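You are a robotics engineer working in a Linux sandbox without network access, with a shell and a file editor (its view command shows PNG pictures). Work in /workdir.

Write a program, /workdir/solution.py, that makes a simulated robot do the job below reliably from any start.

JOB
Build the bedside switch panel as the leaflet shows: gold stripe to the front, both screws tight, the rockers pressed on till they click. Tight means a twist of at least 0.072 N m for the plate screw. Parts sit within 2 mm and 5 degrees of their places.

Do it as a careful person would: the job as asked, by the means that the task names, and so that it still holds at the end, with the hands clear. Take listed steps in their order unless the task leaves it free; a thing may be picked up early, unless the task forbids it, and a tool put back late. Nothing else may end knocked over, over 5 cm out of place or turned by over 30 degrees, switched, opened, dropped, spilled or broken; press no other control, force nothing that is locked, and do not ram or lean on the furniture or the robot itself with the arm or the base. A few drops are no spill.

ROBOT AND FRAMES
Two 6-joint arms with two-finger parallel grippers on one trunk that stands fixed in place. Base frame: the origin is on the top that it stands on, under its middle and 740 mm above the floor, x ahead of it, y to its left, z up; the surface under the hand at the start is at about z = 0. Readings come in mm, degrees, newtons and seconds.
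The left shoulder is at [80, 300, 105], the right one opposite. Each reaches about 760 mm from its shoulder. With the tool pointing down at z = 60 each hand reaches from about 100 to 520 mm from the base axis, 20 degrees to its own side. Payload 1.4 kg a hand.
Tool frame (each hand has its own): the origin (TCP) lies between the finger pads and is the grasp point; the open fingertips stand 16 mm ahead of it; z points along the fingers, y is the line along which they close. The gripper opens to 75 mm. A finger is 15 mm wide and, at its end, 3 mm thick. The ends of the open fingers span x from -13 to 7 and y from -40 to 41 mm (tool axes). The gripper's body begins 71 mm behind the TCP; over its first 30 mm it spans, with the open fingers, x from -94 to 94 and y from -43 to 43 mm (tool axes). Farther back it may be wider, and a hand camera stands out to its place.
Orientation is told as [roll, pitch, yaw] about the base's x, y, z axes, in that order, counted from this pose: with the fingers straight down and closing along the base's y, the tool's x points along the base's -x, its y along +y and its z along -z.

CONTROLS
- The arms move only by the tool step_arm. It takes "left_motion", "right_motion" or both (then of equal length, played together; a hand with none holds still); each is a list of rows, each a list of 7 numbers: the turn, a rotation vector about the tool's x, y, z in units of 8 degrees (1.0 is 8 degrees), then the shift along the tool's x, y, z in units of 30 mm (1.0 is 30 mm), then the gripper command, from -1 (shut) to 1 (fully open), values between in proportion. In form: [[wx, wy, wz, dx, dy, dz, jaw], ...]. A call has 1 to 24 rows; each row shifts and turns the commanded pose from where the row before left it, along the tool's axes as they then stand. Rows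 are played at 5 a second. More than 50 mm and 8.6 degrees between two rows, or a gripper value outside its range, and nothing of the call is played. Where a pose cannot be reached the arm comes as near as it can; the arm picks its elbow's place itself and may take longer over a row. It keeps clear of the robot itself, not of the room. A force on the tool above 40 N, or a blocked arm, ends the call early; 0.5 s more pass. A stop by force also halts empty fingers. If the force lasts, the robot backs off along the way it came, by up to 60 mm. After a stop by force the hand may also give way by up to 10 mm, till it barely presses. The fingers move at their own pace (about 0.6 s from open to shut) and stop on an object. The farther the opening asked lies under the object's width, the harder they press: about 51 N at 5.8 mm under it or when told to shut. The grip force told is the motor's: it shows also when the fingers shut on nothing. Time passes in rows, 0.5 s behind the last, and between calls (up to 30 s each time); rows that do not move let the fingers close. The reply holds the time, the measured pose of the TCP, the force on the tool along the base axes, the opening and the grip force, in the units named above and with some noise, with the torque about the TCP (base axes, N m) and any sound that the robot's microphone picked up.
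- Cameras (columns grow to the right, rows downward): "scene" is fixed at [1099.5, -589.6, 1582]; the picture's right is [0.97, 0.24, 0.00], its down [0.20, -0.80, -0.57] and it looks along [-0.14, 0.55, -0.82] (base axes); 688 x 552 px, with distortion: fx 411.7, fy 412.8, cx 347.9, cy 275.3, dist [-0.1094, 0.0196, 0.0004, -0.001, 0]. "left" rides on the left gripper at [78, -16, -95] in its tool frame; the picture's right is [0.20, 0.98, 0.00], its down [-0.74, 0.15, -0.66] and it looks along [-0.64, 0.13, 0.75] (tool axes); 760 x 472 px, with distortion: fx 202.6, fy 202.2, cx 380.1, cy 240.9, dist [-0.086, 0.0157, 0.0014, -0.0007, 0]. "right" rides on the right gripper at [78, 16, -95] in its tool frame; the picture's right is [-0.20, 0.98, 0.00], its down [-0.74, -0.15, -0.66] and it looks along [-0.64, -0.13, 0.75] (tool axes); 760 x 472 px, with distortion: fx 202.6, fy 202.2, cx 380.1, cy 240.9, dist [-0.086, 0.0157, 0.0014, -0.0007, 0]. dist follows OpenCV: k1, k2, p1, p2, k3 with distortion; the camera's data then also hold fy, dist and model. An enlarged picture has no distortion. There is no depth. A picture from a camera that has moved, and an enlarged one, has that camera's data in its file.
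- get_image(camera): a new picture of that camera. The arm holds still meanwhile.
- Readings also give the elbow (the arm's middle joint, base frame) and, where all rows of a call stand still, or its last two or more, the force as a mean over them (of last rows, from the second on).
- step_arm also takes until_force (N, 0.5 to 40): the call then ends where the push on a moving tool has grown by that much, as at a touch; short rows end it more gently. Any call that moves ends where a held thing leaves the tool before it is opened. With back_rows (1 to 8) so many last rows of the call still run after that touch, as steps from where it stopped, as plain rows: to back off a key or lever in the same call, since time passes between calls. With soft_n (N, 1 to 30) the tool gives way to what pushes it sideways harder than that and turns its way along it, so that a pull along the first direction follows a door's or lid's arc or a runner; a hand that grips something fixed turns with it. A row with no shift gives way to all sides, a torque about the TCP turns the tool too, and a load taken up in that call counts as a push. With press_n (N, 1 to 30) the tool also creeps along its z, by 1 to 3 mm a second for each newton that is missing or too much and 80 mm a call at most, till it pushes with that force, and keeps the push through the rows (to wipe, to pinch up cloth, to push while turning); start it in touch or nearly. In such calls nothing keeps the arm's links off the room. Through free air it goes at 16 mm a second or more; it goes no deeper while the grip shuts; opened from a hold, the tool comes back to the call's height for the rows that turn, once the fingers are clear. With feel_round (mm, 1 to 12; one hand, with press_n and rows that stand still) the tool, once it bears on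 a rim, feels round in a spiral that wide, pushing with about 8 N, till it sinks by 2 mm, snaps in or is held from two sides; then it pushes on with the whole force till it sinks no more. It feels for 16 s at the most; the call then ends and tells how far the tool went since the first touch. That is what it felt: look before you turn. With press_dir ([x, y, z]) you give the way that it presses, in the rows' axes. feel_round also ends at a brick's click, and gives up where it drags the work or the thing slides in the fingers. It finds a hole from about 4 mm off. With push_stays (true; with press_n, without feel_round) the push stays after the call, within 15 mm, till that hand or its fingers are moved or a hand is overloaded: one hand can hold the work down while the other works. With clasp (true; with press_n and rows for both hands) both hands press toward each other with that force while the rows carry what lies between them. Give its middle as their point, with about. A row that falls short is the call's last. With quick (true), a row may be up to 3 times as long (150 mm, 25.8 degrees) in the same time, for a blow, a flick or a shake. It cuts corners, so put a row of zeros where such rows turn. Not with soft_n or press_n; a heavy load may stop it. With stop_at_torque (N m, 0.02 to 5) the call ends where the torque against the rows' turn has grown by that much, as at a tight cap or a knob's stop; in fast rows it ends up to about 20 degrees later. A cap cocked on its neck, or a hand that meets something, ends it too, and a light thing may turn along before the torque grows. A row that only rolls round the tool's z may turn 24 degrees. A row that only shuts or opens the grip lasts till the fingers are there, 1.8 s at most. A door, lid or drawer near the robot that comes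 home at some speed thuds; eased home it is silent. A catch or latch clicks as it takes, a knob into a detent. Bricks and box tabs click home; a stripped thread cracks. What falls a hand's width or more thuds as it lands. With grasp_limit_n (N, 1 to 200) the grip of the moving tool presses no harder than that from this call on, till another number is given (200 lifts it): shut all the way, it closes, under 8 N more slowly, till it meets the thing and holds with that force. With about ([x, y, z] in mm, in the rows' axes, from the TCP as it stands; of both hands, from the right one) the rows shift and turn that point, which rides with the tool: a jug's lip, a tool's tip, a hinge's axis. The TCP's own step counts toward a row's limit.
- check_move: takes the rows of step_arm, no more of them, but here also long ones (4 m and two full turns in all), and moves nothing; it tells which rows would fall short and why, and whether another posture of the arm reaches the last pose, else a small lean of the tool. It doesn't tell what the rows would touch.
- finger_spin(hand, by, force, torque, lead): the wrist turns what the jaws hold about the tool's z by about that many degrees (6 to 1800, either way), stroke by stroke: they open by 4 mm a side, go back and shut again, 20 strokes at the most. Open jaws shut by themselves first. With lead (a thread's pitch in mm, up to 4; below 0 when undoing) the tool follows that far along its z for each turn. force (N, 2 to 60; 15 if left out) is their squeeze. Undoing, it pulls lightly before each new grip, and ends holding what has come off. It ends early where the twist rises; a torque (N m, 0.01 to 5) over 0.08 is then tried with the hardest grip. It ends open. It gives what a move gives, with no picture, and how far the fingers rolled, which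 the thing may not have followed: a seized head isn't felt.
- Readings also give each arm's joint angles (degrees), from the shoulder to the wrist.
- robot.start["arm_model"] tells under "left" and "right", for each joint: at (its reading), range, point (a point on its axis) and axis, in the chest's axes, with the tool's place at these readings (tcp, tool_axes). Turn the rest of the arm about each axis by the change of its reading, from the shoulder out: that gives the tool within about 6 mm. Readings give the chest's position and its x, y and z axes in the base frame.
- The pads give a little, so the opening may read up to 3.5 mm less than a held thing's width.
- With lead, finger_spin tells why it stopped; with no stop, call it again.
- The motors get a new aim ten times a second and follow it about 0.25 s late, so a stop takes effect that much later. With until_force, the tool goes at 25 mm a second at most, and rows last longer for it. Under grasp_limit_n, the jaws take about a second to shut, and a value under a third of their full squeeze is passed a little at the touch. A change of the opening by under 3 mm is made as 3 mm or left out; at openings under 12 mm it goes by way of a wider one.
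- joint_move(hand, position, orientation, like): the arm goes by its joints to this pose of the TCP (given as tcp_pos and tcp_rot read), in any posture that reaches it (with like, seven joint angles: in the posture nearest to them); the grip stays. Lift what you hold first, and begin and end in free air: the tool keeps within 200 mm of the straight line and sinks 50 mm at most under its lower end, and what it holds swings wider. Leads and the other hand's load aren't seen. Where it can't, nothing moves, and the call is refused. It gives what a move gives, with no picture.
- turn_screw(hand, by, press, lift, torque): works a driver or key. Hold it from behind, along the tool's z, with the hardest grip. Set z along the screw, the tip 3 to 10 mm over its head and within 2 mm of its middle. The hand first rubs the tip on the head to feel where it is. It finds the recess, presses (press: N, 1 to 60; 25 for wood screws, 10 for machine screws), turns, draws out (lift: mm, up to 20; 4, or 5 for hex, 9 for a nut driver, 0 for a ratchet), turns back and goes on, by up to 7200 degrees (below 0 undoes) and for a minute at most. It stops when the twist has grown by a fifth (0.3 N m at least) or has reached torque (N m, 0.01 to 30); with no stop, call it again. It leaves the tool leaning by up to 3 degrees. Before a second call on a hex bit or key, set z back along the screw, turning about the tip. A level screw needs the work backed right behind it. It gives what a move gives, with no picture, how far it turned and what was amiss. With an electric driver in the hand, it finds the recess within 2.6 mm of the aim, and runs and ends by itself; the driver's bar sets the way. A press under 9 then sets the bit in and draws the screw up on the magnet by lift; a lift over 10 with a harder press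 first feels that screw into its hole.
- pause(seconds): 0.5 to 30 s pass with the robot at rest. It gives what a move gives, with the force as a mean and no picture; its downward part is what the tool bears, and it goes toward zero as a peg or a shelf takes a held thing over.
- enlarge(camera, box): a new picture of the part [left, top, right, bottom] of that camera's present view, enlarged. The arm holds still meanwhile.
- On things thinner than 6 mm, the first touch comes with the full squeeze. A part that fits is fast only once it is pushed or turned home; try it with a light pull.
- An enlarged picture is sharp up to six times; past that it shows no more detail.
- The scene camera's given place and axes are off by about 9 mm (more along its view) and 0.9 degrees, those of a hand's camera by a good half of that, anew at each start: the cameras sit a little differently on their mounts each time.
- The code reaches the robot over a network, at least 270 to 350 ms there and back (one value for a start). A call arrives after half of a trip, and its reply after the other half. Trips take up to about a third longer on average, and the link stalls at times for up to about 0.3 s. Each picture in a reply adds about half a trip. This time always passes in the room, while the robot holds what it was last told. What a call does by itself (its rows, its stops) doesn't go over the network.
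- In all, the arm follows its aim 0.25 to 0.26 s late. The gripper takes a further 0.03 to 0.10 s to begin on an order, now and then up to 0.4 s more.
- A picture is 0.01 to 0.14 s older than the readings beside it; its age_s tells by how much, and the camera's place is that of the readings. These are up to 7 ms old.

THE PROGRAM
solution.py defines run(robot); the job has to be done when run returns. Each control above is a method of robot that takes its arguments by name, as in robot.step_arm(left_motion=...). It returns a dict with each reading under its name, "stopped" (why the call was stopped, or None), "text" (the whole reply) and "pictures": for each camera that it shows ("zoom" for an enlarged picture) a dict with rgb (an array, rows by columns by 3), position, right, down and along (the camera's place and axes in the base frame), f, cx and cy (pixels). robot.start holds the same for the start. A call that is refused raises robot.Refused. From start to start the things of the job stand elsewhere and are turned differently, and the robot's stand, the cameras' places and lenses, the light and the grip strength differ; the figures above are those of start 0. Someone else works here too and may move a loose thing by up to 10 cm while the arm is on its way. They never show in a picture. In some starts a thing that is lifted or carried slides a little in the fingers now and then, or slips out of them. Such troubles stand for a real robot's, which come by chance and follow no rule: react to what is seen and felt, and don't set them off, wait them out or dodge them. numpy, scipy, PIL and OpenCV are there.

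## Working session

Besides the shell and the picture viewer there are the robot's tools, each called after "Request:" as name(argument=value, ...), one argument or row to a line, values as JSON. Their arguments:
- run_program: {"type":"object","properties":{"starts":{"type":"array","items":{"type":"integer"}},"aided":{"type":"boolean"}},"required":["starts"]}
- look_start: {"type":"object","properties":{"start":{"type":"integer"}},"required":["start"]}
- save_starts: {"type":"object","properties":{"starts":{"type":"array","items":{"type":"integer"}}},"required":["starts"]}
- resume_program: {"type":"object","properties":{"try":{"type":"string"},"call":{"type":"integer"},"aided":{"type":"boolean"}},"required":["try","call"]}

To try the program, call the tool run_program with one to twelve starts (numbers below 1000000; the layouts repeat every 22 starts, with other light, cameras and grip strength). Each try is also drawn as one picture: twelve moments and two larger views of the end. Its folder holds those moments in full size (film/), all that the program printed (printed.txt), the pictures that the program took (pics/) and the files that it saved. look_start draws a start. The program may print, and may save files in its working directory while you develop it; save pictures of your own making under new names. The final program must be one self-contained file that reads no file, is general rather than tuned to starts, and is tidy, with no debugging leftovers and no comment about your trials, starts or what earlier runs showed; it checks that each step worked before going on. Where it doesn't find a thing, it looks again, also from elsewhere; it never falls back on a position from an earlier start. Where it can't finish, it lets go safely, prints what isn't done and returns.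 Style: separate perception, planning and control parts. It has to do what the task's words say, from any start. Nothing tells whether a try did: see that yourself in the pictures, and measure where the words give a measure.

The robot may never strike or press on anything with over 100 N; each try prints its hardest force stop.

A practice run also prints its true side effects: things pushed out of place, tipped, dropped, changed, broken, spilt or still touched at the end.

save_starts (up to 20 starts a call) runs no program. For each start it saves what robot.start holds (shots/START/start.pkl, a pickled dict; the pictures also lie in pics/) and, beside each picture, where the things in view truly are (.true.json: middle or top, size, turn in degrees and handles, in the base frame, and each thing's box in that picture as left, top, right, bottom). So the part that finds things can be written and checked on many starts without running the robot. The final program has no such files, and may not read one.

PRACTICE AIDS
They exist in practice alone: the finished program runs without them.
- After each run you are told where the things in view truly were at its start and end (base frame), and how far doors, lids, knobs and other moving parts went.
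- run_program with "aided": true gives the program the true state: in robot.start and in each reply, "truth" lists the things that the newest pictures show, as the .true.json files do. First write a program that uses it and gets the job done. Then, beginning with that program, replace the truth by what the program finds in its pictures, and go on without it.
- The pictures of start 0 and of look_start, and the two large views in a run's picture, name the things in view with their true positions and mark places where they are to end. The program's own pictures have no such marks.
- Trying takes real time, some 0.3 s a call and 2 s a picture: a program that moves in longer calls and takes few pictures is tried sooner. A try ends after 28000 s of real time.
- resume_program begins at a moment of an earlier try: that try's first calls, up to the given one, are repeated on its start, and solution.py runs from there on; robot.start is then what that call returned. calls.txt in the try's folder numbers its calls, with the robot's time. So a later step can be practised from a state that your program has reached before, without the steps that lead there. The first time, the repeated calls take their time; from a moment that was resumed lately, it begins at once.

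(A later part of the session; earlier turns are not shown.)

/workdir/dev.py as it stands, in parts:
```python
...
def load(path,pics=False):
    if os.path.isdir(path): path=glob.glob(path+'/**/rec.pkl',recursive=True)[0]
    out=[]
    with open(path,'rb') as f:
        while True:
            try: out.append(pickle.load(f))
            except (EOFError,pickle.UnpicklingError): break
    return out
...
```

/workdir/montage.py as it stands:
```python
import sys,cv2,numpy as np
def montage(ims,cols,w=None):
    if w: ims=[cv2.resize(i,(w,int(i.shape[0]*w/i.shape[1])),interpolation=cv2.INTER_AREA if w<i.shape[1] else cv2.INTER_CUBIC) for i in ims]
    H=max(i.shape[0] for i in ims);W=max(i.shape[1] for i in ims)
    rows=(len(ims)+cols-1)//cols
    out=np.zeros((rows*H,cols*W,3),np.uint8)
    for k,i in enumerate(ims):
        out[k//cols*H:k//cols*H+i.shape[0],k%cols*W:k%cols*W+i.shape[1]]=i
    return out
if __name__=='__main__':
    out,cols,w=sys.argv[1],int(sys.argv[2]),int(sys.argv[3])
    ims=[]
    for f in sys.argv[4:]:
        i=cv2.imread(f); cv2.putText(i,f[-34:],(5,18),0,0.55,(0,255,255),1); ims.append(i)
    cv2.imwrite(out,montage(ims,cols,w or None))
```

View /workdir/runs/041_start155/film.png

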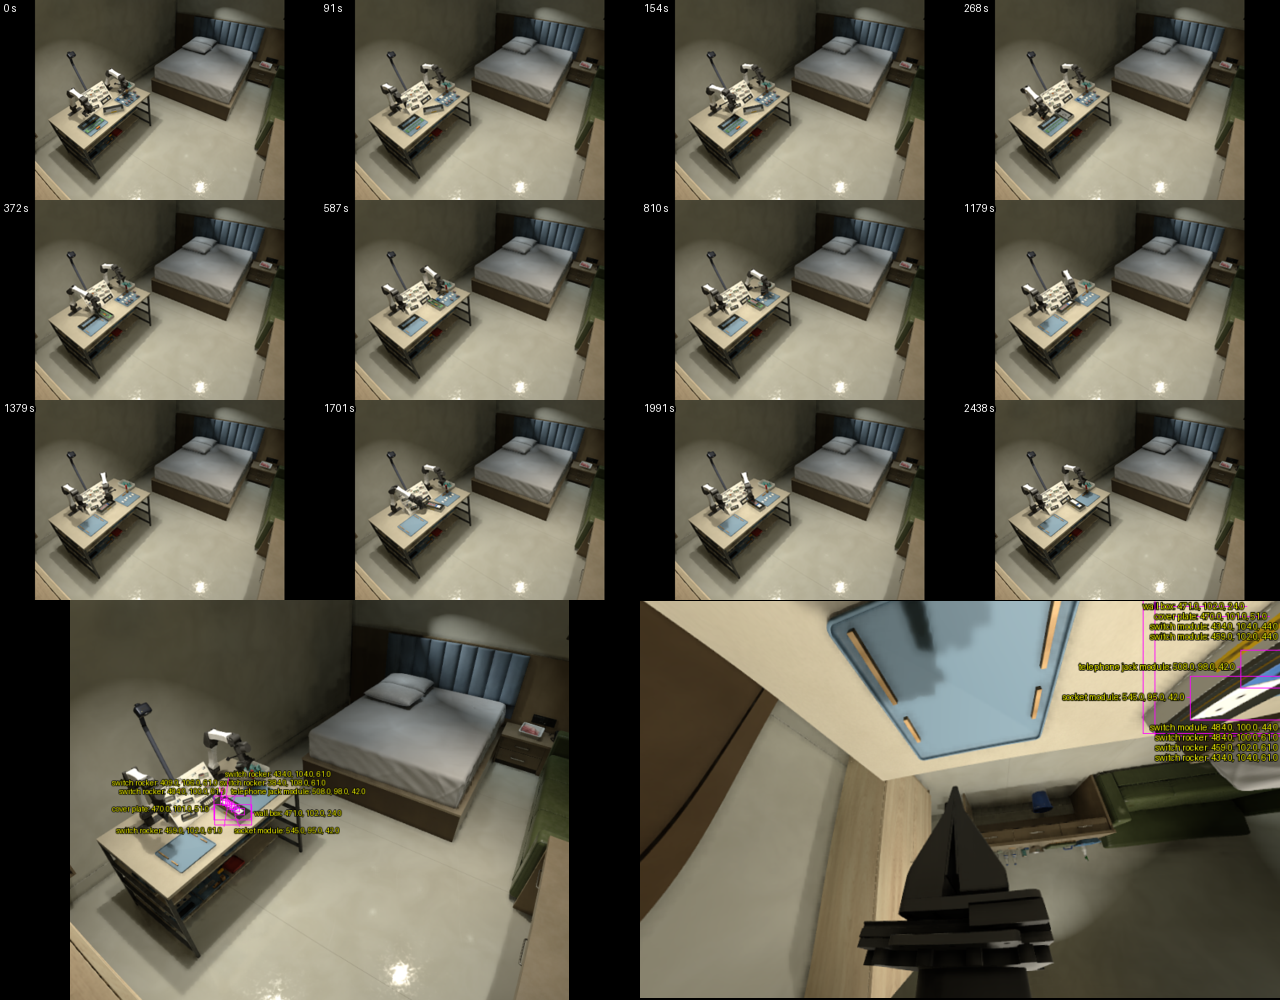

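```bash
cd /workdir && for s in 155 162 165; do echo == $s; ls runs/041_start$s/pics | grep png | sort -n | tail -14 | tr '\n' ' '; echo; done; tail -5 runs/041_start155/calls.txt | cut -c1-200; cat runs/041_start155/pics/992_zoom.json | head -c 600
```

```text
== 155
1041_zoom.png 1047_zoom.png 1060_zoom.png 1063_zoom.png 1068_zoom.png 1070_zoom.png 1073_zoom.png 1087_zoom.png 1090_zoom.png 1097_zoom.png 1099_zoom.png 1103_zoom.png 1123_zoom.png 1135_zoom.png 
== 162
1106_zoom.png 1108_zoom.png 1111_zoom.png 1126_zoom.png 1129_zoom.png 1141_zoom.png 1143_zoom.png 1146_zoom.png 1160_zoom.png 1163_zoom.png 1170_zoom.png 1172_zoom.png 1178_zoom.png 1190_zoom.png 
== 165
1240_zoom.png 1247_zoom.png 1249_zoom.png 1253_zoom.png 1267_zoom.png 1270_zoom.png 1277_zoom.png 1279_zoom.png 1284_zoom.png 1298_zoom.png 1312_left.png 1315_left.png 1317_left.png 1319_left.png 
1073 2428.8 s enlarge
1074 2430.9 s step_arm
1075 2432.9 s step_arm
1076 2434.0 s joint_move
1077 2437.5 s step_arm
{"position": [471.4, 29.7, 190.1], "right": [-0.9849, -0.11, -0.1332], "down": [-0.1653, 0.8239, 0.5422], "along": [0.05, 0.5561, -0.8296], "f": 834.7, "cx": 399.3, "cy": 384.8, "age_s": 0.022}
```

```bash
cd /workdir && ./py montage.py tmp/v1.png 3 500 runs/041_start155/pics/{1103,1123,1135}_zoom.png runs/041_start162/pics/{1172,1178,1190}_zoom.png runs/041_start165/pics/{1284_zoom,1298_zoom,1312_left}.png
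```

```text
(no output)
```

View /workdir/tmp/v1.png

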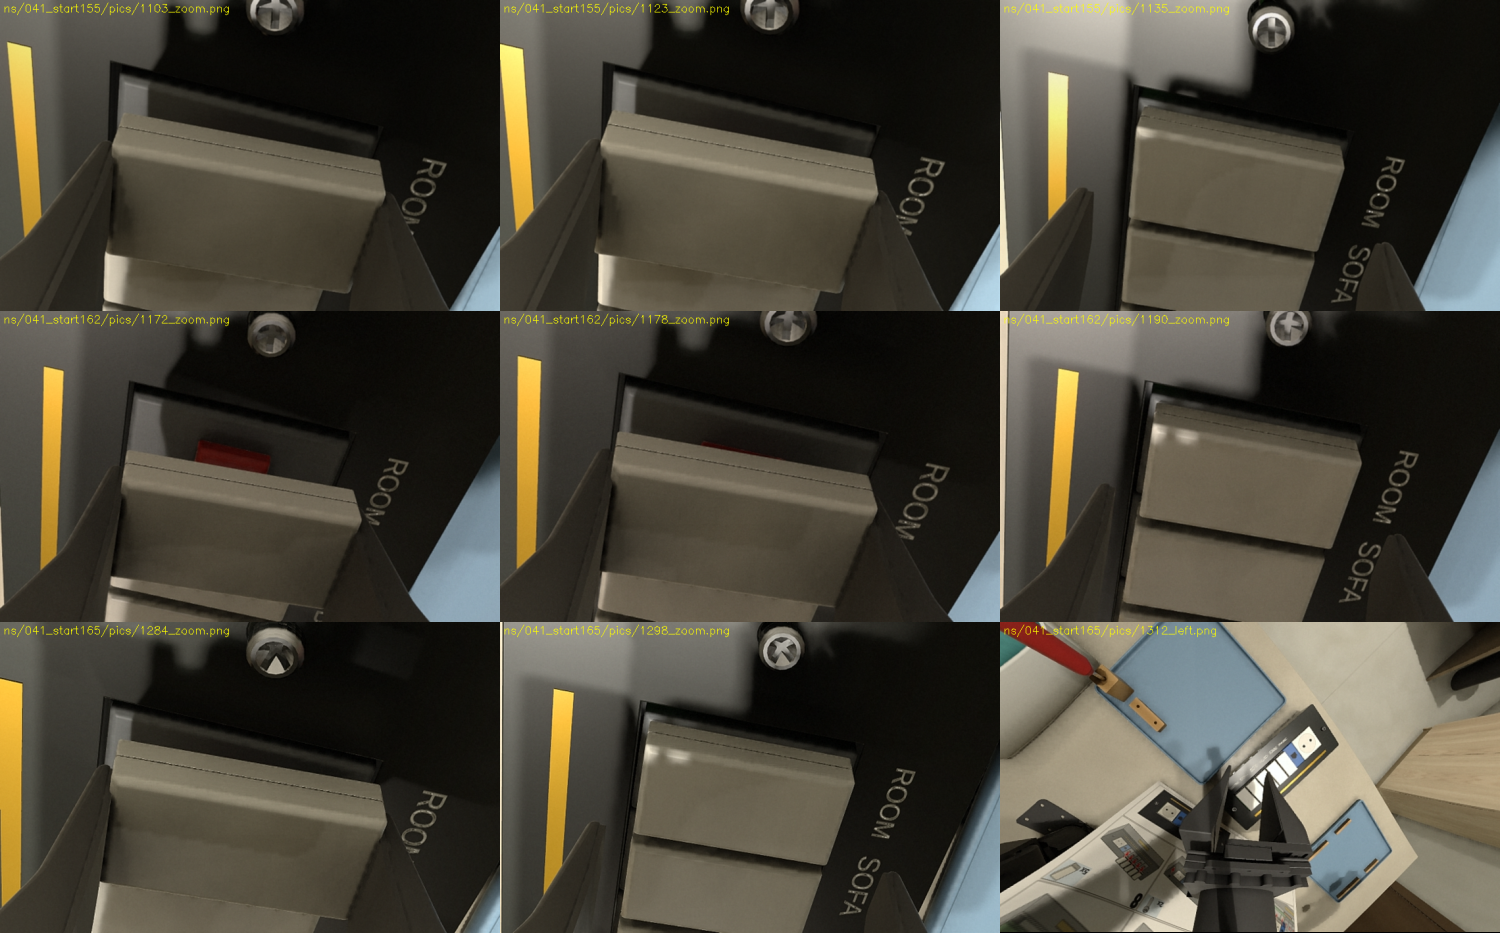

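```bash
cd /workdir && cat > tmp/v2.py <<'E'
import json,glob,re,os,numpy as np,cv2
ends={155:(470,101,-4.5),162:(465,105,-3.5),165:(482,95,-3)}
rows=[]
for s,(x,y,a) in ends.items():
    P=np.array([x+120*np.cos(np.radians(a)),y+120*np.sin(np.radians(a)),57])
    fs=sorted(glob.glob(f'runs/041_start{s}/pics/*.png'),key=lambda f:int(os.path.basename(f).split('_')[0]))
    out=[]
    for f in fs[::-1]:
        j=f[:-4]+'.json'
        if not os.path.exists(j): continue
        c=json.load(open(j))
        if 'position' not in c: continue
        d=P-np.array(c['position']); z=d@c['along']
        if z<30: continue
        u=c['cx']+c['f']*(d@c['right'])/z; v=c['cy']+c['f']*(d@c['down'])/z
        im=cv2.imread(f); h,w=im.shape[:2]
        if 20<u<w-20 and 20<v<h-20:
            r=int(c['f']*32/z)
            crop=cv2.getRectSubPix(im,(2*r,2*r),(float(u),float(v)))
            crop=cv2.resize(crop,(300,300),interpolation=cv2.INTER_CUBIC)
            cv2.putText(crop,f'{s} '+os.path.basename(f),(2,14),0,.5,(0,255,255))
            out.append(crop)
        if len(out)==5: break
    while len(out)<5: out.append(np.zeros((300,300,3),np.uint8))
    rows.append(np.hstack(out))
cv2.imwrite('tmp/v2.png',np.vstack(rows))
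E
./py tmp/v2.py
```

```text
(no output)
```

View /workdir/tmp/v2.png

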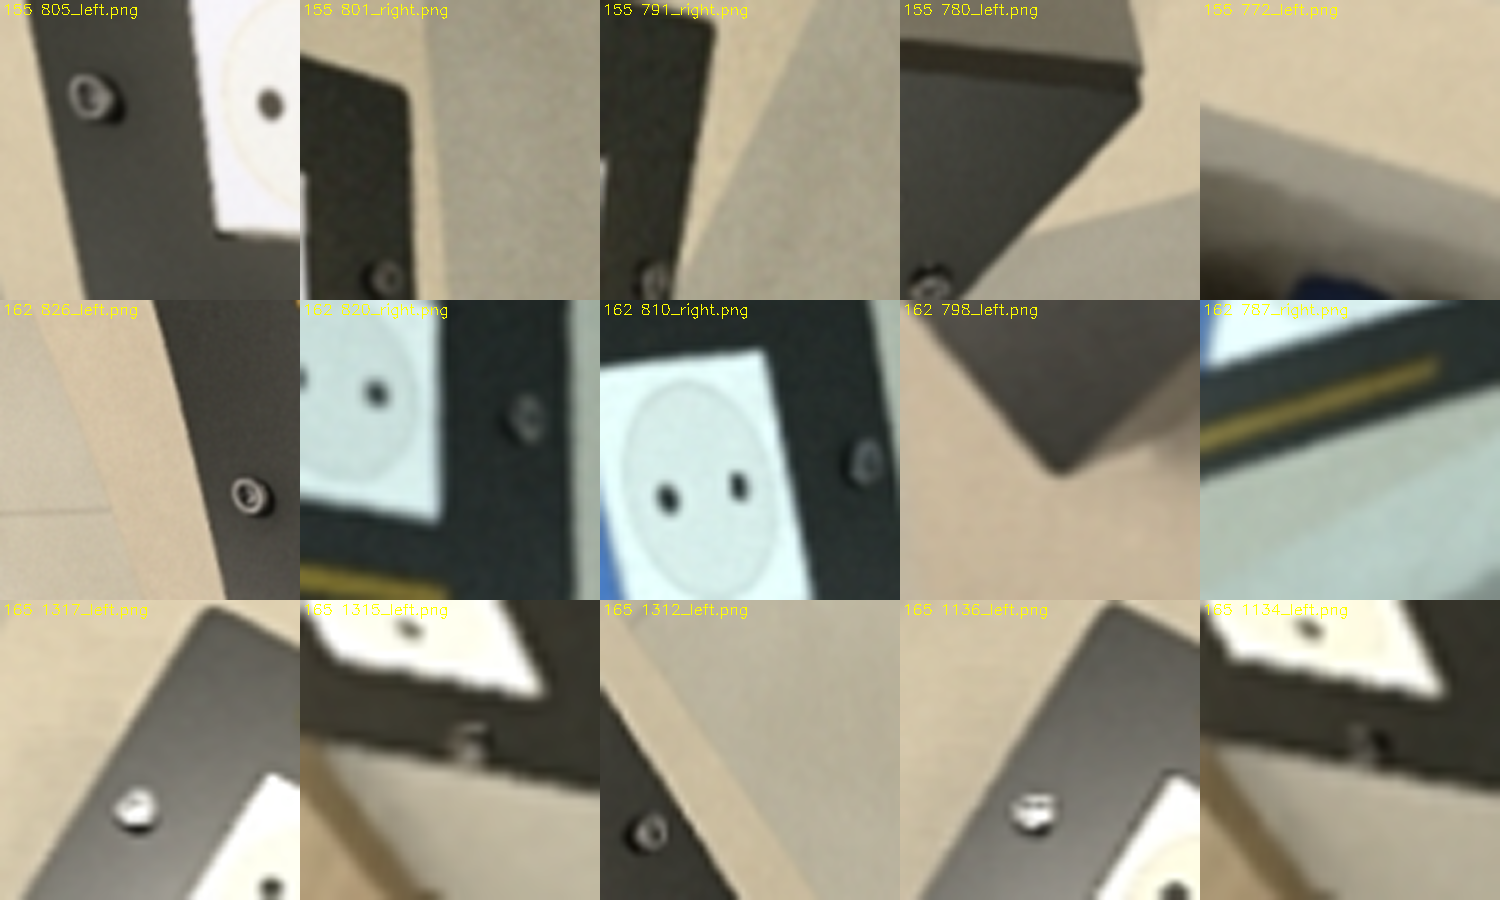

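```bash
cd /workdir; grep -n -i "cover" src/parts.py | cut -c1-200
```

```text
8:GRID_TOP, COVER_TOP, FLANGE, MODULE_TOP = LEDGE + 5.0, 55.0, 15.6, 26.3
45:def cover_shape():
```

```bash
cd /workdir && cat src/parts.py | cut -c1-170 | head -230
```

```text
# ======================================================================================
# The things of the job (origin in the middle of the underside, front toward -y)
# ======================================================================================

BOX_SIZE, WALL, FLOOR, LEDGE = np.array([269.0, 105.0, 47.0]), 3.8, 6.0, 39.8
GRID_TOP, COVER_TOP, FLANGE, MODULE_TOP = LEDGE + 5.0, 55.0, 15.6, 26.3
SLOTS = (-87.5, -62.5, -37.5, -12.5, 12.5, 37.5, 75.0)
SCREW_X, SCREW_LENGTH, SHANK, HEAD, BLOCK_TOP = 120.0, 25.0, 20.0, 4.2, 11.8
BLOCK_HOLES = ((-21.9, 0.0, 1.7), (21.9, 0.0, 1.7))
TRAY_HALF, TRAY_FLOOR, TRAY_RIM, BATTENS = np.array([140.0, 135.0]), 4.0, 9.0, 14.0
LEANING = pose((0, 0, 5.5), rot("x", 60))


def box_shape():
    x, y, z = BOX_SIZE / (2, 2, 1)
    s = Shape().block((-x, x), (-y, y), (0, z), fillet=0.3, corner=1.7, filled=False).cuboid((-x, x), (-y, y), (0, FLOOR))
    s.rim((WALL - x, x - WALL), (WALL - y, y - WALL), z, out=-1)
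    s.rim((WALL - x, x - WALL), (WALL - y, y - WALL), FLOOR, out=0, weight=0.4)
    s.block((-29.5, 29.5), (-13.5, 13.5), (FLOOR, 10.6), corner=1.5, foot=1, filled=False)
    s.rim((-26.5, 26.5), (-10.5, 10.5), 10.6, out=-1).rim((-26.5, 26.5), (-10.5, 10.5), FLOOR, out=0)
    for k in (-1, 1):
        s.cuboid((-x, x), (k * y, k * (y - WALL)), (0, z)).cuboid((k * x, k * (x - WALL)), (-y, y), (0, z))
        s.cuboid((-29.5, 29.5), (k * 10.5, k * 13.5), (FLOOR, 10.6)).cuboid((k * 26.5, k * 29.5), (-13.5, 13.5), (FLOOR, 10.6))
        s.block(sorted((k * 104, k * (x - 2))), (-30, 30), (FLOOR, LEDGE), foot=1)
        s.circle((k * SCREW_X, 0, LEDGE), 2.7, out=-1)
        s.rod(k * 110, 19, (LEDGE + 0.5, LEDGE + 5), 3).circle((k * 110, 19, 46.7), 1.5, out=1, count=8)
    return s


def grid_shape():
    s = Shape().block((-128, 128), (-30, 30), (0, 5), fillet=0.3, corner=2, foot=1, filled=False)
    bars = (-100, -75, -50, -25, 0, 25, 50, 100)
    for a, b in zip(bars, bars[1:]):
        s.rim((a + 1.25, b - 1.25), (-20.5, 20.5), 5, Z, -1).rim((a + 1.25, b - 1.25), (-20.5, 20.5), 0, -Z, -1)
    for a in bars[1:-1]:
        s.cuboid((a - 1.25, a + 1.25), (-20.5, 20.5), (0, 5))
    for k in (-1, 1):
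        s.cuboid((-128, 128), (k * 20.5, k * 30), (0, 5)).cuboid((k * 98.75, k * 128), (-30, 30), (0, 5))
        s.circle((k * SCREW_X, 0, 5), 3.4, out=-1).circle((k * 110, 19, 5), 3.6, out=-1)
    return s


def cover_shape():
    x, y = BOX_SIZE[:2] / 2
    s = Shape().block((-x, x), (-y, y), (0, 8), fillet=0.5, corner=3, foot=1, filled=False)
    s.rim((-100.75, 100.75), (-24.25, 24.25), 8, Z, -1).rim((-100.75, 100.75), (-24.25, 24.25), 0, -Z, -1)
    s.rim((-100.3, 100.3), (-42, -38), 8, out=0)
    for k in (-1, 1):
        s.cuboid((-x, x), (k * 24.25, k * y), (0, 8)).cuboid((k * 100.75, k * x), (-y, y), (0, 8))
        s.circle((k * SCREW_X, 0, 8), 3.4, out=-1)
    return s


def terminal_shape():
    s = Shape().block((-26, 26), (-10, 10), (0, 20), fillet=0.5, foot=1)
    for k in range(-2, 3):
        s.circle((10 * k, 0, 20.1), 2.8)
    return s


def module_shape(half):
    s = Shape().block((1.15 - half, half - 1.15), (-20.3, 20.3), (1, FLANGE), corner=0.5, foot=0.6)
    s.block((-half, half), (-28, 28), (FLANGE, FLANGE + 2), foot=1)
    return s.block((-half, half), (-23.6, 23.6), (FLANGE + 2, MODULE_TOP), fillet=1, foot=0.5)


def switch_shape():
    return module_shape(12.2).block((-5, 5), (-7.5, 7.5), (MODULE_TOP, 30.5), fillet=0.8, foot=1)


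def jack_shape():
    s, mouth = module_shape(12.2), [(-6, 4.85), (6, 4.85), (6, -4.05), (3, -4.05), (3, -6.4), (-3, -6.4), (-3, -4.05), (-6, -4.05)]
    for a, b in zip(mouth, mouth[1:] + mouth[:1]):
        s.line((*a, MODULE_TOP + 0.1), (*b, MODULE_TOP + 0.1), Z)
    return s


def socket_shape():
    s = module_shape(24.7).circle((0, 0, MODULE_TOP + 0.1), 19.5, weight=0.5, count=32)
    return s.circle((-9.5, 0, MODULE_TOP + 0.1), 2.6).circle((9.5, 0, MODULE_TOP + 0.1), 2.6)


def rocker_shape():
    s = Shape().block((-11, 11), (-22, 22), (0, 11), fillet=1, foot=1)
    for k in (-1, 1):
        s.line((-10, k * 22, 5), (10, k * 22, 5), k * Y).line((k * 11, -21, 5), (k * 11, 21, 5), k * X)
    return s


def screw_end_shape(length=5):
    return Shape().rod(0, 0, (1, length), 2.48).circle((0, 0, 0), 2.48, -Z, 1, 0.5, weight=1.5)


def screw_shape():
    s = screw_end_shape(SHANK - 1).rod(0, 0, (SHANK + 0.3, SCREW_LENGTH - 1.2), HEAD, weight=2)
    return s.circle((0, 0, SHANK), HEAD, -Z, 1).circle((0, 0, SCREW_LENGTH), HEAD, Z, 1, fillet=1.35, count=24)


def block_shape():
    s = Shape().block((-36, 36), (-11, 11), (0, BLOCK_TOP), fillet=0.6, corner=2, foot=0.4)
    for x, y, _ in BLOCK_HOLES:
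        s.circle((x, y, BLOCK_TOP), 2.9, out=-1)
    return s


def driver_shape():
    """The driver upright in its holder."""
    return Shape().block((-16.5, 16.5), (-16.5, 16.5), (0, 43), fillet=0.6, corner=2).rod(0, 0, (66, 128), 12.5)


def tray_shape():
    x, y = TRAY_HALF
    s = Shape().block((-x, x), (-y, y), (0, TRAY_RIM - 1), fillet=0.5, corner=9, foot=1, filled=False)
    s.rim((5 - x, x - 5), (5 - y, y - 5), TRAY_RIM - 1, out=-1, weight=0.3, gap=8)
    for k in (-1, 1):
        s.cuboid((-x, x), (k * y, k * (y - 5)), (0, TRAY_RIM - 1)).cuboid((k * x, k * (x - 5)), (-y, y), (0, TRAY_RIM - 1))
    return s


def leaflet_shape():
    """The leaning leaflet with its two dark drawings; the origin lies under the middle of its lower edge."""
    board = Shape().rim((-210, 210), (0, 297), 0, out=0).cuboid((-210, 210), (0, 297), (-6, 0))
    board.rim((12.8, 188.4), (10.6, 78.2), 0, out=0, weight=2).rim((36, 165.6), (29.8, 59), 0, out=0, weight=2)
    drawing = [(-164, 39.4), (-52.8, 10.6), (-36.8, 41), (-37.2, 58.2), (-146.8, 85.8), (-163.2, 56.6)]
    for a, b in zip(drawing, drawing[1:] + drawing[:1]):
        board.line((*a, 0), (*b, 0), Z, weight=2)
    return Shape().add(board, LEANING)


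def hand_shape(width):
    """The gripper in its tool frame: the fingers' edges, and solids for the fingers and the body."""
    s = Shape()
    for k in (-1, 1):
        def at(x, y, z):
            return np.array([x, k * (width / 2 + y), z])
        ridge = [at(6, 3.92, 12), at(6, 8.1, -11.6), at(6, 17.84, -35)]
        for a, b in zip(ridge, ridge[1:]):
            out = unit(np.cross(b - a, X))
            s.line(a, b, X, unit(out * np.sign(out[1]) * k - 0.5 * X), 1.5)
        s.line(at(6.26, 0.6, 15.6), at(6.26, 2.0, 15.6), X, Z, weight=3)
        s.line(at(-8.6, 0.2, 13), at(-33, 1.0, -15), -k * Y, unit(np.array([-1, 0, 0.7])))
        s.line(at(4, 0.2, 15.9), at(-7.6, 0.2, 15.9), -k * Y, Z)
        levels = [[at(6, 0, z), at(6, y, z), at(x, 0, z), at(x, 2.5, z)] for x, y, z in FINGER]
        for a, b in zip(levels, levels[1:]):
            s.solid(a + b)
    return s.cuboid((-94, 6), (-48, 48), (-101, -70))


TIP = np.array([0.0, 0.0, 15.0])
FINGER = ((-7.5, 3.0, 15.7), (-30, 8.0, -12), (-74, 28.0, -58), (-88, 26.0, -70))
```

```bash
cd /workdir && grep -n -E "^(def|class) |^    def " src/vision.py; sed -n '/^class Picture/,/^class Shape/p' src/vision.py | head -70; sed -n '/^def refine/,/^def /p' src/vision.py | head -80; cat vis.py | head -30
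```

```text
8:class Picture:
11:    def __init__(self, data):
24:    def project(self, points):
36:    def inside(self, uv, rim=3):
39:    def read(self, uv):
46:    def open_view(self, points):
51:    def clear(self, points, others=()):
59:    def edge_maps(self, spread):
80:class Shape:
83:    def __init__(self):
88:    def line(self, a, b, n1, n2=None, fillet=0.0, weight=1.0):
94:    def solid(self, points):
101:    def cuboid(self, xs, ys, zs):
104:    def rim(self, xs, ys, z, face=Z, out=1, fillet=0.0, weight=1.0, gap=0.5):
112:    def block(self, xs, ys, zs, fillet=0.0, corner=None, weight=1.0, foot=0.3, filled=True):
123:    def circle(self, centre, radius, face=Z, out=0, fillet=0.0, weight=1.0, count=16):
130:    def rod(self, x, y, zs, radius, weight=1.0):
137:    def add(self, other, T=np.eye(4), weight=1.0):
150:    def lopsided(self):
158:    def hides(self, points, eye, slack=0.12):
170:    def outline(self, index, fraction, eye):
187:    def samples(self, T, pic, step, others=()):
203:class Trace:
206:    def __init__(self, shape, T, pic, step=6.0, others=()):
216:    def motion(self, centre):
221:    def peaks(self, reach, keep=4):
241:class Fit:
244:    def __init__(self, T, covariance, support, amount):
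248:def nudged(T, v):
253:def difference(T, T0):
257:def refine(shape, T, pics, sigma, others=(), prior=None, reach=0.0):
287:def support_at(shape, T, pics, others=()):
292:def lattice(**ranges):
302:def score_offsets(shape, T, pics, offsets, blur, others=(), most=260):
325:def best_apart(offsets, scores, count, apart):
334:def locate(shape, T, pics, offsets, blur, sigma, others=(), tries=3):
class Picture:
    """A picture with its lens. `told` is the camera's pose as read, `pose` as best known."""

    def __init__(self, data):
        self.rgb = np.ascontiguousarray(data["rgb"])
        self.size = np.array(self.rgb.shape[1::-1])
        self.focal = np.array([data["f"], data.get("fy", data["f"])], float)
        self.centre = np.array([data["cx"], data["cy"]], float)
        self.dist = np.array(data.get("dist", np.zeros(5)), float)
        u, _, vt = np.linalg.svd(np.array([data["right"], data["down"], data["along"]], float).T)
        self.told = pose(data["position"], u @ vt)
        self.pose = self.told
        self.hidden_by = []
        self.smooth = cv2.GaussianBlur(self.rgb.astype(np.float32), (0, 0), 0.7)
        self._maps = {}

    def project(self, points):
        """Pixels of base-frame points; far outside the picture for points behind the lens."""
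        c = (np.asarray(points, float) - self.pose[:3, 3]) @ self.pose[:3, :3]
        depth = np.maximum(c[..., 2], 1e-3)
        x, y = c[..., 0] / depth, c[..., 1] / depth
        if self.dist.any():
            k1, k2, p1, p2, _ = self.dist
            r2 = np.minimum(x * x + y * y, 12.0)
            gain = 1 + r2 * (k1 + k2 * r2)
            x, y = x * gain + 2 * p1 * x * y + p2 * (r2 + 2 * x * x), y * gain + p1 * (r2 + 2 * y * y) + 2 * p2 * x * y
        return np.clip(np.stack([x, y], -1) * self.focal + self.centre, -2e4, 2e4)

    def inside(self, uv, rim=3):
        return ((uv >= rim) & (uv <= self.size - 1 - rim)).all(-1)

    def read(self, uv):
        """Colours at an array of pixels."""
        flat = np.asarray(uv, np.float32).reshape(-1, 2)
        rows = np.resize(flat, (-(-len(flat) // 1024), 1024, 2))
        values = cv2.remap(self.smooth, rows, None, cv2.INTER_LINEAR, borderMode=cv2.BORDER_REPLICATE)
        return values.reshape(-1, 3)[:len(flat)].reshape(np.shape(uv)[:-1] + (3,))

    def open_view(self, points):
        """Which points lie in the part of a hand camera's whole view that the hand leaves free."""
        uv = self.project(points)
        return self.inside(uv, 8) & (uv[..., 1] < 215 + np.maximum(np.abs(uv[..., 0] - self.centre[0]) - 150, 0))

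    def clear(self, points, others=()):
        """Which points lie in the picture with nothing known in front of them."""
        ok = self.inside(self.project(points))
        for shape, T in list(self.hidden_by) + list(others):
            back = inv(T)
            ok[ok] = ~shape.hides(apply(back, points[ok]), apply(back, self.pose[:3, 3]))
        return ok

    def edge_maps(self, spread):
        """Edge strength (0 to 255) for each of 12 directions, widened by `spread` pixels."""
        if spread not in self._maps:
            shrink = max(1, spread // 2)
            img = cv2.resize(self.smooth, None, fx=1 / shrink, fy=1 / shrink, interpolation=cv2.INTER_AREA)
            gx, gy = (cv2.Sobel(img, cv2.CV_32F, i, 1 - i, scale=0.125) for i in (1, 0))
            xx, xy, yy = (cv2.blur(dot(a, b), (3, 3)) for a, b in ((gx, gx), (gx, gy), (gy, gy)))
            level = cv2.blur(img.mean(2), (5, 5)) + 25.0
            reach = max(1, round(spread / shrink))
            maps = []
            for a in np.arange(12) * np.pi / 12:
                c, s = np.cos(a), np.sin(a)
                across = np.sqrt(np.maximum(c * c * xx + 2 * c * s * xy + s * s * yy, 0))
                along = np.sqrt(np.maximum(s * s * xx - 2 * c * s * xy + c * c * yy, 0))
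                g = (np.maximum(across - 1.8 * along, 0) / level).astype(np.float32)
                g = cv2.dilate(g / (g + 0.06), np.ones((2 * reach - 1,) * 2, np.uint8))
                maps.append(np.pad(cv2.convertScaleAbs(cv2.GaussianBlur(g, (0, 0), 0.6 * reach), alpha=255), 1))
            self._maps[spread] = shrink, np.array(maps)
        return self._maps[spread]
def refine(shape, T, pics, sigma, others=(), prior=None, reach=0.0):
    """Pull a shape's pose onto the edges, from up to `reach` mm off. sigma says how far it may lie from the prior."""
    prior = T if prior is None else prior
    sigma = np.asarray(sigma, float)
    stiffness = np.diag(sigma ** -2.0) if sigma.ndim == 1 else np.linalg.inv(sigma)
    normal, support, amount = stiffness, 0.0, 0.0
    scale = max(pic.focal[0] / max(np.linalg.norm(T[:3, 3] - pic.pose[:3, 3]), 120) for pic in pics)
    finest = max(1.0, 0.17 * scale)
    for width in np.geomspace(max(4 * finest, 0.6 * reach * scale), finest, 3):
        traces = [t for t in (Trace(shape, T, p, 6.0, others) for p in pics) if len(t.uv)]
        if not traces:
            break
        offsets, strengths = map(np.vstack, zip(*(t.peaks(int(2.5 * width) + 1) for t in traces)))
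        J = np.vstack([np.einsum("ni,nij->nj", t.normal, t.motion(T[:3, 3])) for t in traces])
        weight = np.concatenate([t.weight for t in traces])
        away, v = difference(T, prior), np.zeros(6)
        for w in np.linspace(width, 0.65 * width, 6):
            misfit = offsets - (J @ v)[:, None]
            belief = strengths * np.exp(-0.5 * (misfit / w) ** 2)
            belief /= belief.sum(1, keepdims=True) + 0.3
            trust = weight * belief.sum(1) / (6.0 * w * w)
            target = (belief * offsets).sum(1) / (belief.sum(1) + 1e-9)
            normal = J.T @ (J * trust[:, None]) + stiffness
            v = np.linalg.solve(normal, J.T @ (trust * target) - stiffness @ away)
        T = nudged(T, v)
        hit = (strengths * np.exp(-0.5 * ((offsets - (J @ v)[:, None]) / (1.2 * finest)) ** 2)).max(1)
        support, amount = weight @ hit / weight.sum(), weight.sum()
    return Fit(T, np.linalg.inv(normal), support, amount)


def support_at(shape, T, pics, others=()):
from dev import *
from montage import montage
def draw(pic,items,scale=1,gamma=0.7):
    im=(255*(pic.rgb[...,::-1]/255.)**gamma).astype(np.uint8)
    im=cv2.resize(im,None,fx=scale,fy=scale,interpolation=cv2.INTER_CUBIC) if scale!=1 else np.ascontiguousarray(im)
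    for k,it in enumerate(items):
        t=it if not isinstance(it,tuple) else TRACE(it[0],it[1],pic,5.0,it[2] if len(it)>2 else ())
        col=[(0,255,0),(255,0,255),(0,255,255),(255,255,0),(0,0,255)][k%5]
        for u in t.uv: cv2.circle(im,tuple(np.round(((u+.5)*scale-.5)*16).astype(int)),14,col,-1,cv2.LINE_AA,4)
    return im
```

```bash
cd /workdir && for s in 160 163; do ls runs/041_start$s/pics | grep png | sort -n | tail -3 | tr '\n' ' '; done; echo; f=$(for s in 160 163 161 157; do echo runs/041_start$s/pics/$(ls runs/041_start$s/pics | grep zoom.png | sort -n | tail -1); done); echo $f; ./py montage.py tmp/v1.png 2 760 $f
```

```text
1140_zoom.png 1144_zoom.png 1157_zoom.png 1102_zoom.png 1108_zoom.png 1123_zoom.png 
runs/041_start160/pics/1157_zoom.png runs/041_start163/pics/1123_zoom.png runs/041_start161/pics/1197_zoom.png runs/041_start157/pics/1135_zoom.png
```

View /workdir/tmp/v1.png

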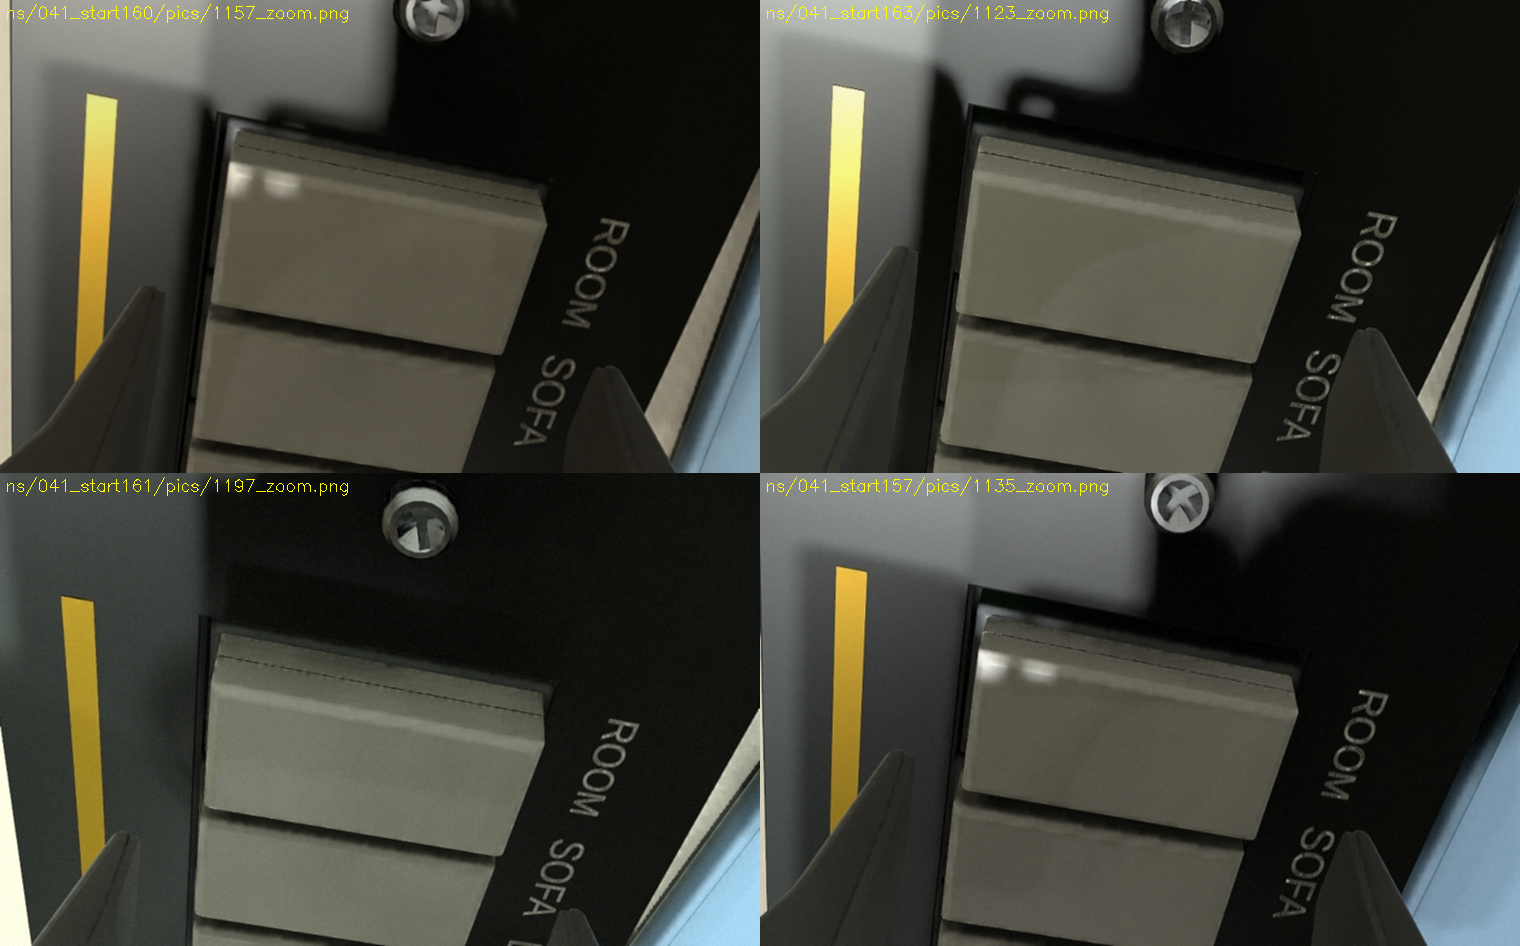

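```bash
cd /workdir && sed -n '/^def lattice/,$p' src/vision.py; cat dev.py | head -30
```

```text
def lattice(**ranges):
    """All combinations of offsets; each of x, y, z, roll, pitch, yaw is given as (reach, step)."""
    axes = []
    for name in ("x", "y", "z", "roll", "pitch", "yaw"):
        reach, step = ranges.get(name, (0, 1))
        n = int(np.ceil(reach / step - 1e-6))
        axes.append(np.arange(-n, n + 1) * step)
    return np.stack(np.meshgrid(*axes, indexing="ij"), -1).reshape(-1, 6)


def score_offsets(shape, T, pics, offsets, blur, others=(), most=260):
    """How well the shape's edges meet the pictures' edges, for each small offset from T; blur in mm."""
    total, amount = np.zeros(len(offsets)), 1e-6
    for pic in pics:
        trace = Trace(shape, T, pic, 8.0, others)
        if len(trace.uv) < 4:
            continue
        pick = np.linspace(0, len(trace.uv) - 1, min(most, len(trace.uv))).astype(int)
        scale = np.median(np.linalg.norm(trace.slope, axis=(1, 2))) / np.sqrt(2)
        shrink, maps = pic.edge_maps(int(np.clip(round(blur * scale), 1, 10)))
        motion = (trace.motion(T[:3, 3])[pick] / shrink).astype(np.float32)
        uv = ((trace.uv[pick] + 0.5) / shrink + 1).astype(np.float32)
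        turn = np.round(np.arctan2(trace.normal[pick, 1], trace.normal[pick, 0]) * 12 / np.pi).astype(int) % 12
        weight = trace.weight[pick] * len(trace.uv) / len(pick)
        for i in range(0, len(offsets), 1000):
            chunk = offsets[i:i + 1000].astype(np.float32)
            u = np.clip(uv[:, 0] + chunk @ motion[:, 0].T, 0, maps.shape[2] - 1).astype(int)
            v = np.clip(uv[:, 1] + chunk @ motion[:, 1].T, 0, maps.shape[1] - 1).astype(int)
            total[i:i + 1000] += maps[turn, v, u] @ weight / 255
        amount += weight.sum()
    return total / amount


def best_apart(offsets, scores, count, apart):
    """Indices of the best-scoring offsets that lie at least `apart` (six numbers) from one another."""
    scores, chosen = scores.copy(), []
    while len(chosen) < count and np.isfinite(scores.max()):
        chosen.append(int(scores.argmax()))
        scores[(np.abs(offsets - offsets[chosen[-1]]) <= apart).all(1)] = -np.inf
    return chosen


def locate(shape, T, pics, offsets, blur, sigma, others=(), tries=3):
    """Search the offsets round T, refine the best few and return the best fit."""
    scores = score_offsets(shape, T, pics, offsets, blur, others)
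    apart = np.r_[[1.6 * blur] * 3, [4.0] * 3]
    fits = [refine(shape, nudged(T, offsets[i]), pics, sigma, others, T, blur)
            for i in best_apart(offsets, scores, tries, apart)]
    return max(fits, key=lambda fit: fit.support)
import pickle,glob,cv2,numpy as np,os
np.set_printoptions(precision=2,suppress=True,linewidth=190)
def load(path,pics=False):
    if os.path.isdir(path): path=glob.glob(path+'/**/rec.pkl',recursive=True)[0]
    out=[]
    with open(path,'rb') as f:
        while True:
            try: out.append(pickle.load(f))
            except (EOFError,pickle.UnpicklingError): break
    return out
def pic(p):
    p=dict(p)
    if p['rgb'].ndim<3: p['rgb']=cv2.imdecode(p['rgb'],cv2.IMREAD_COLOR)
    return p
def save(name,rgb): cv2.imwrite(name,rgb[...,::-1])
def head(path):
    return open(path).read().split("\nif __name__")[0]
```

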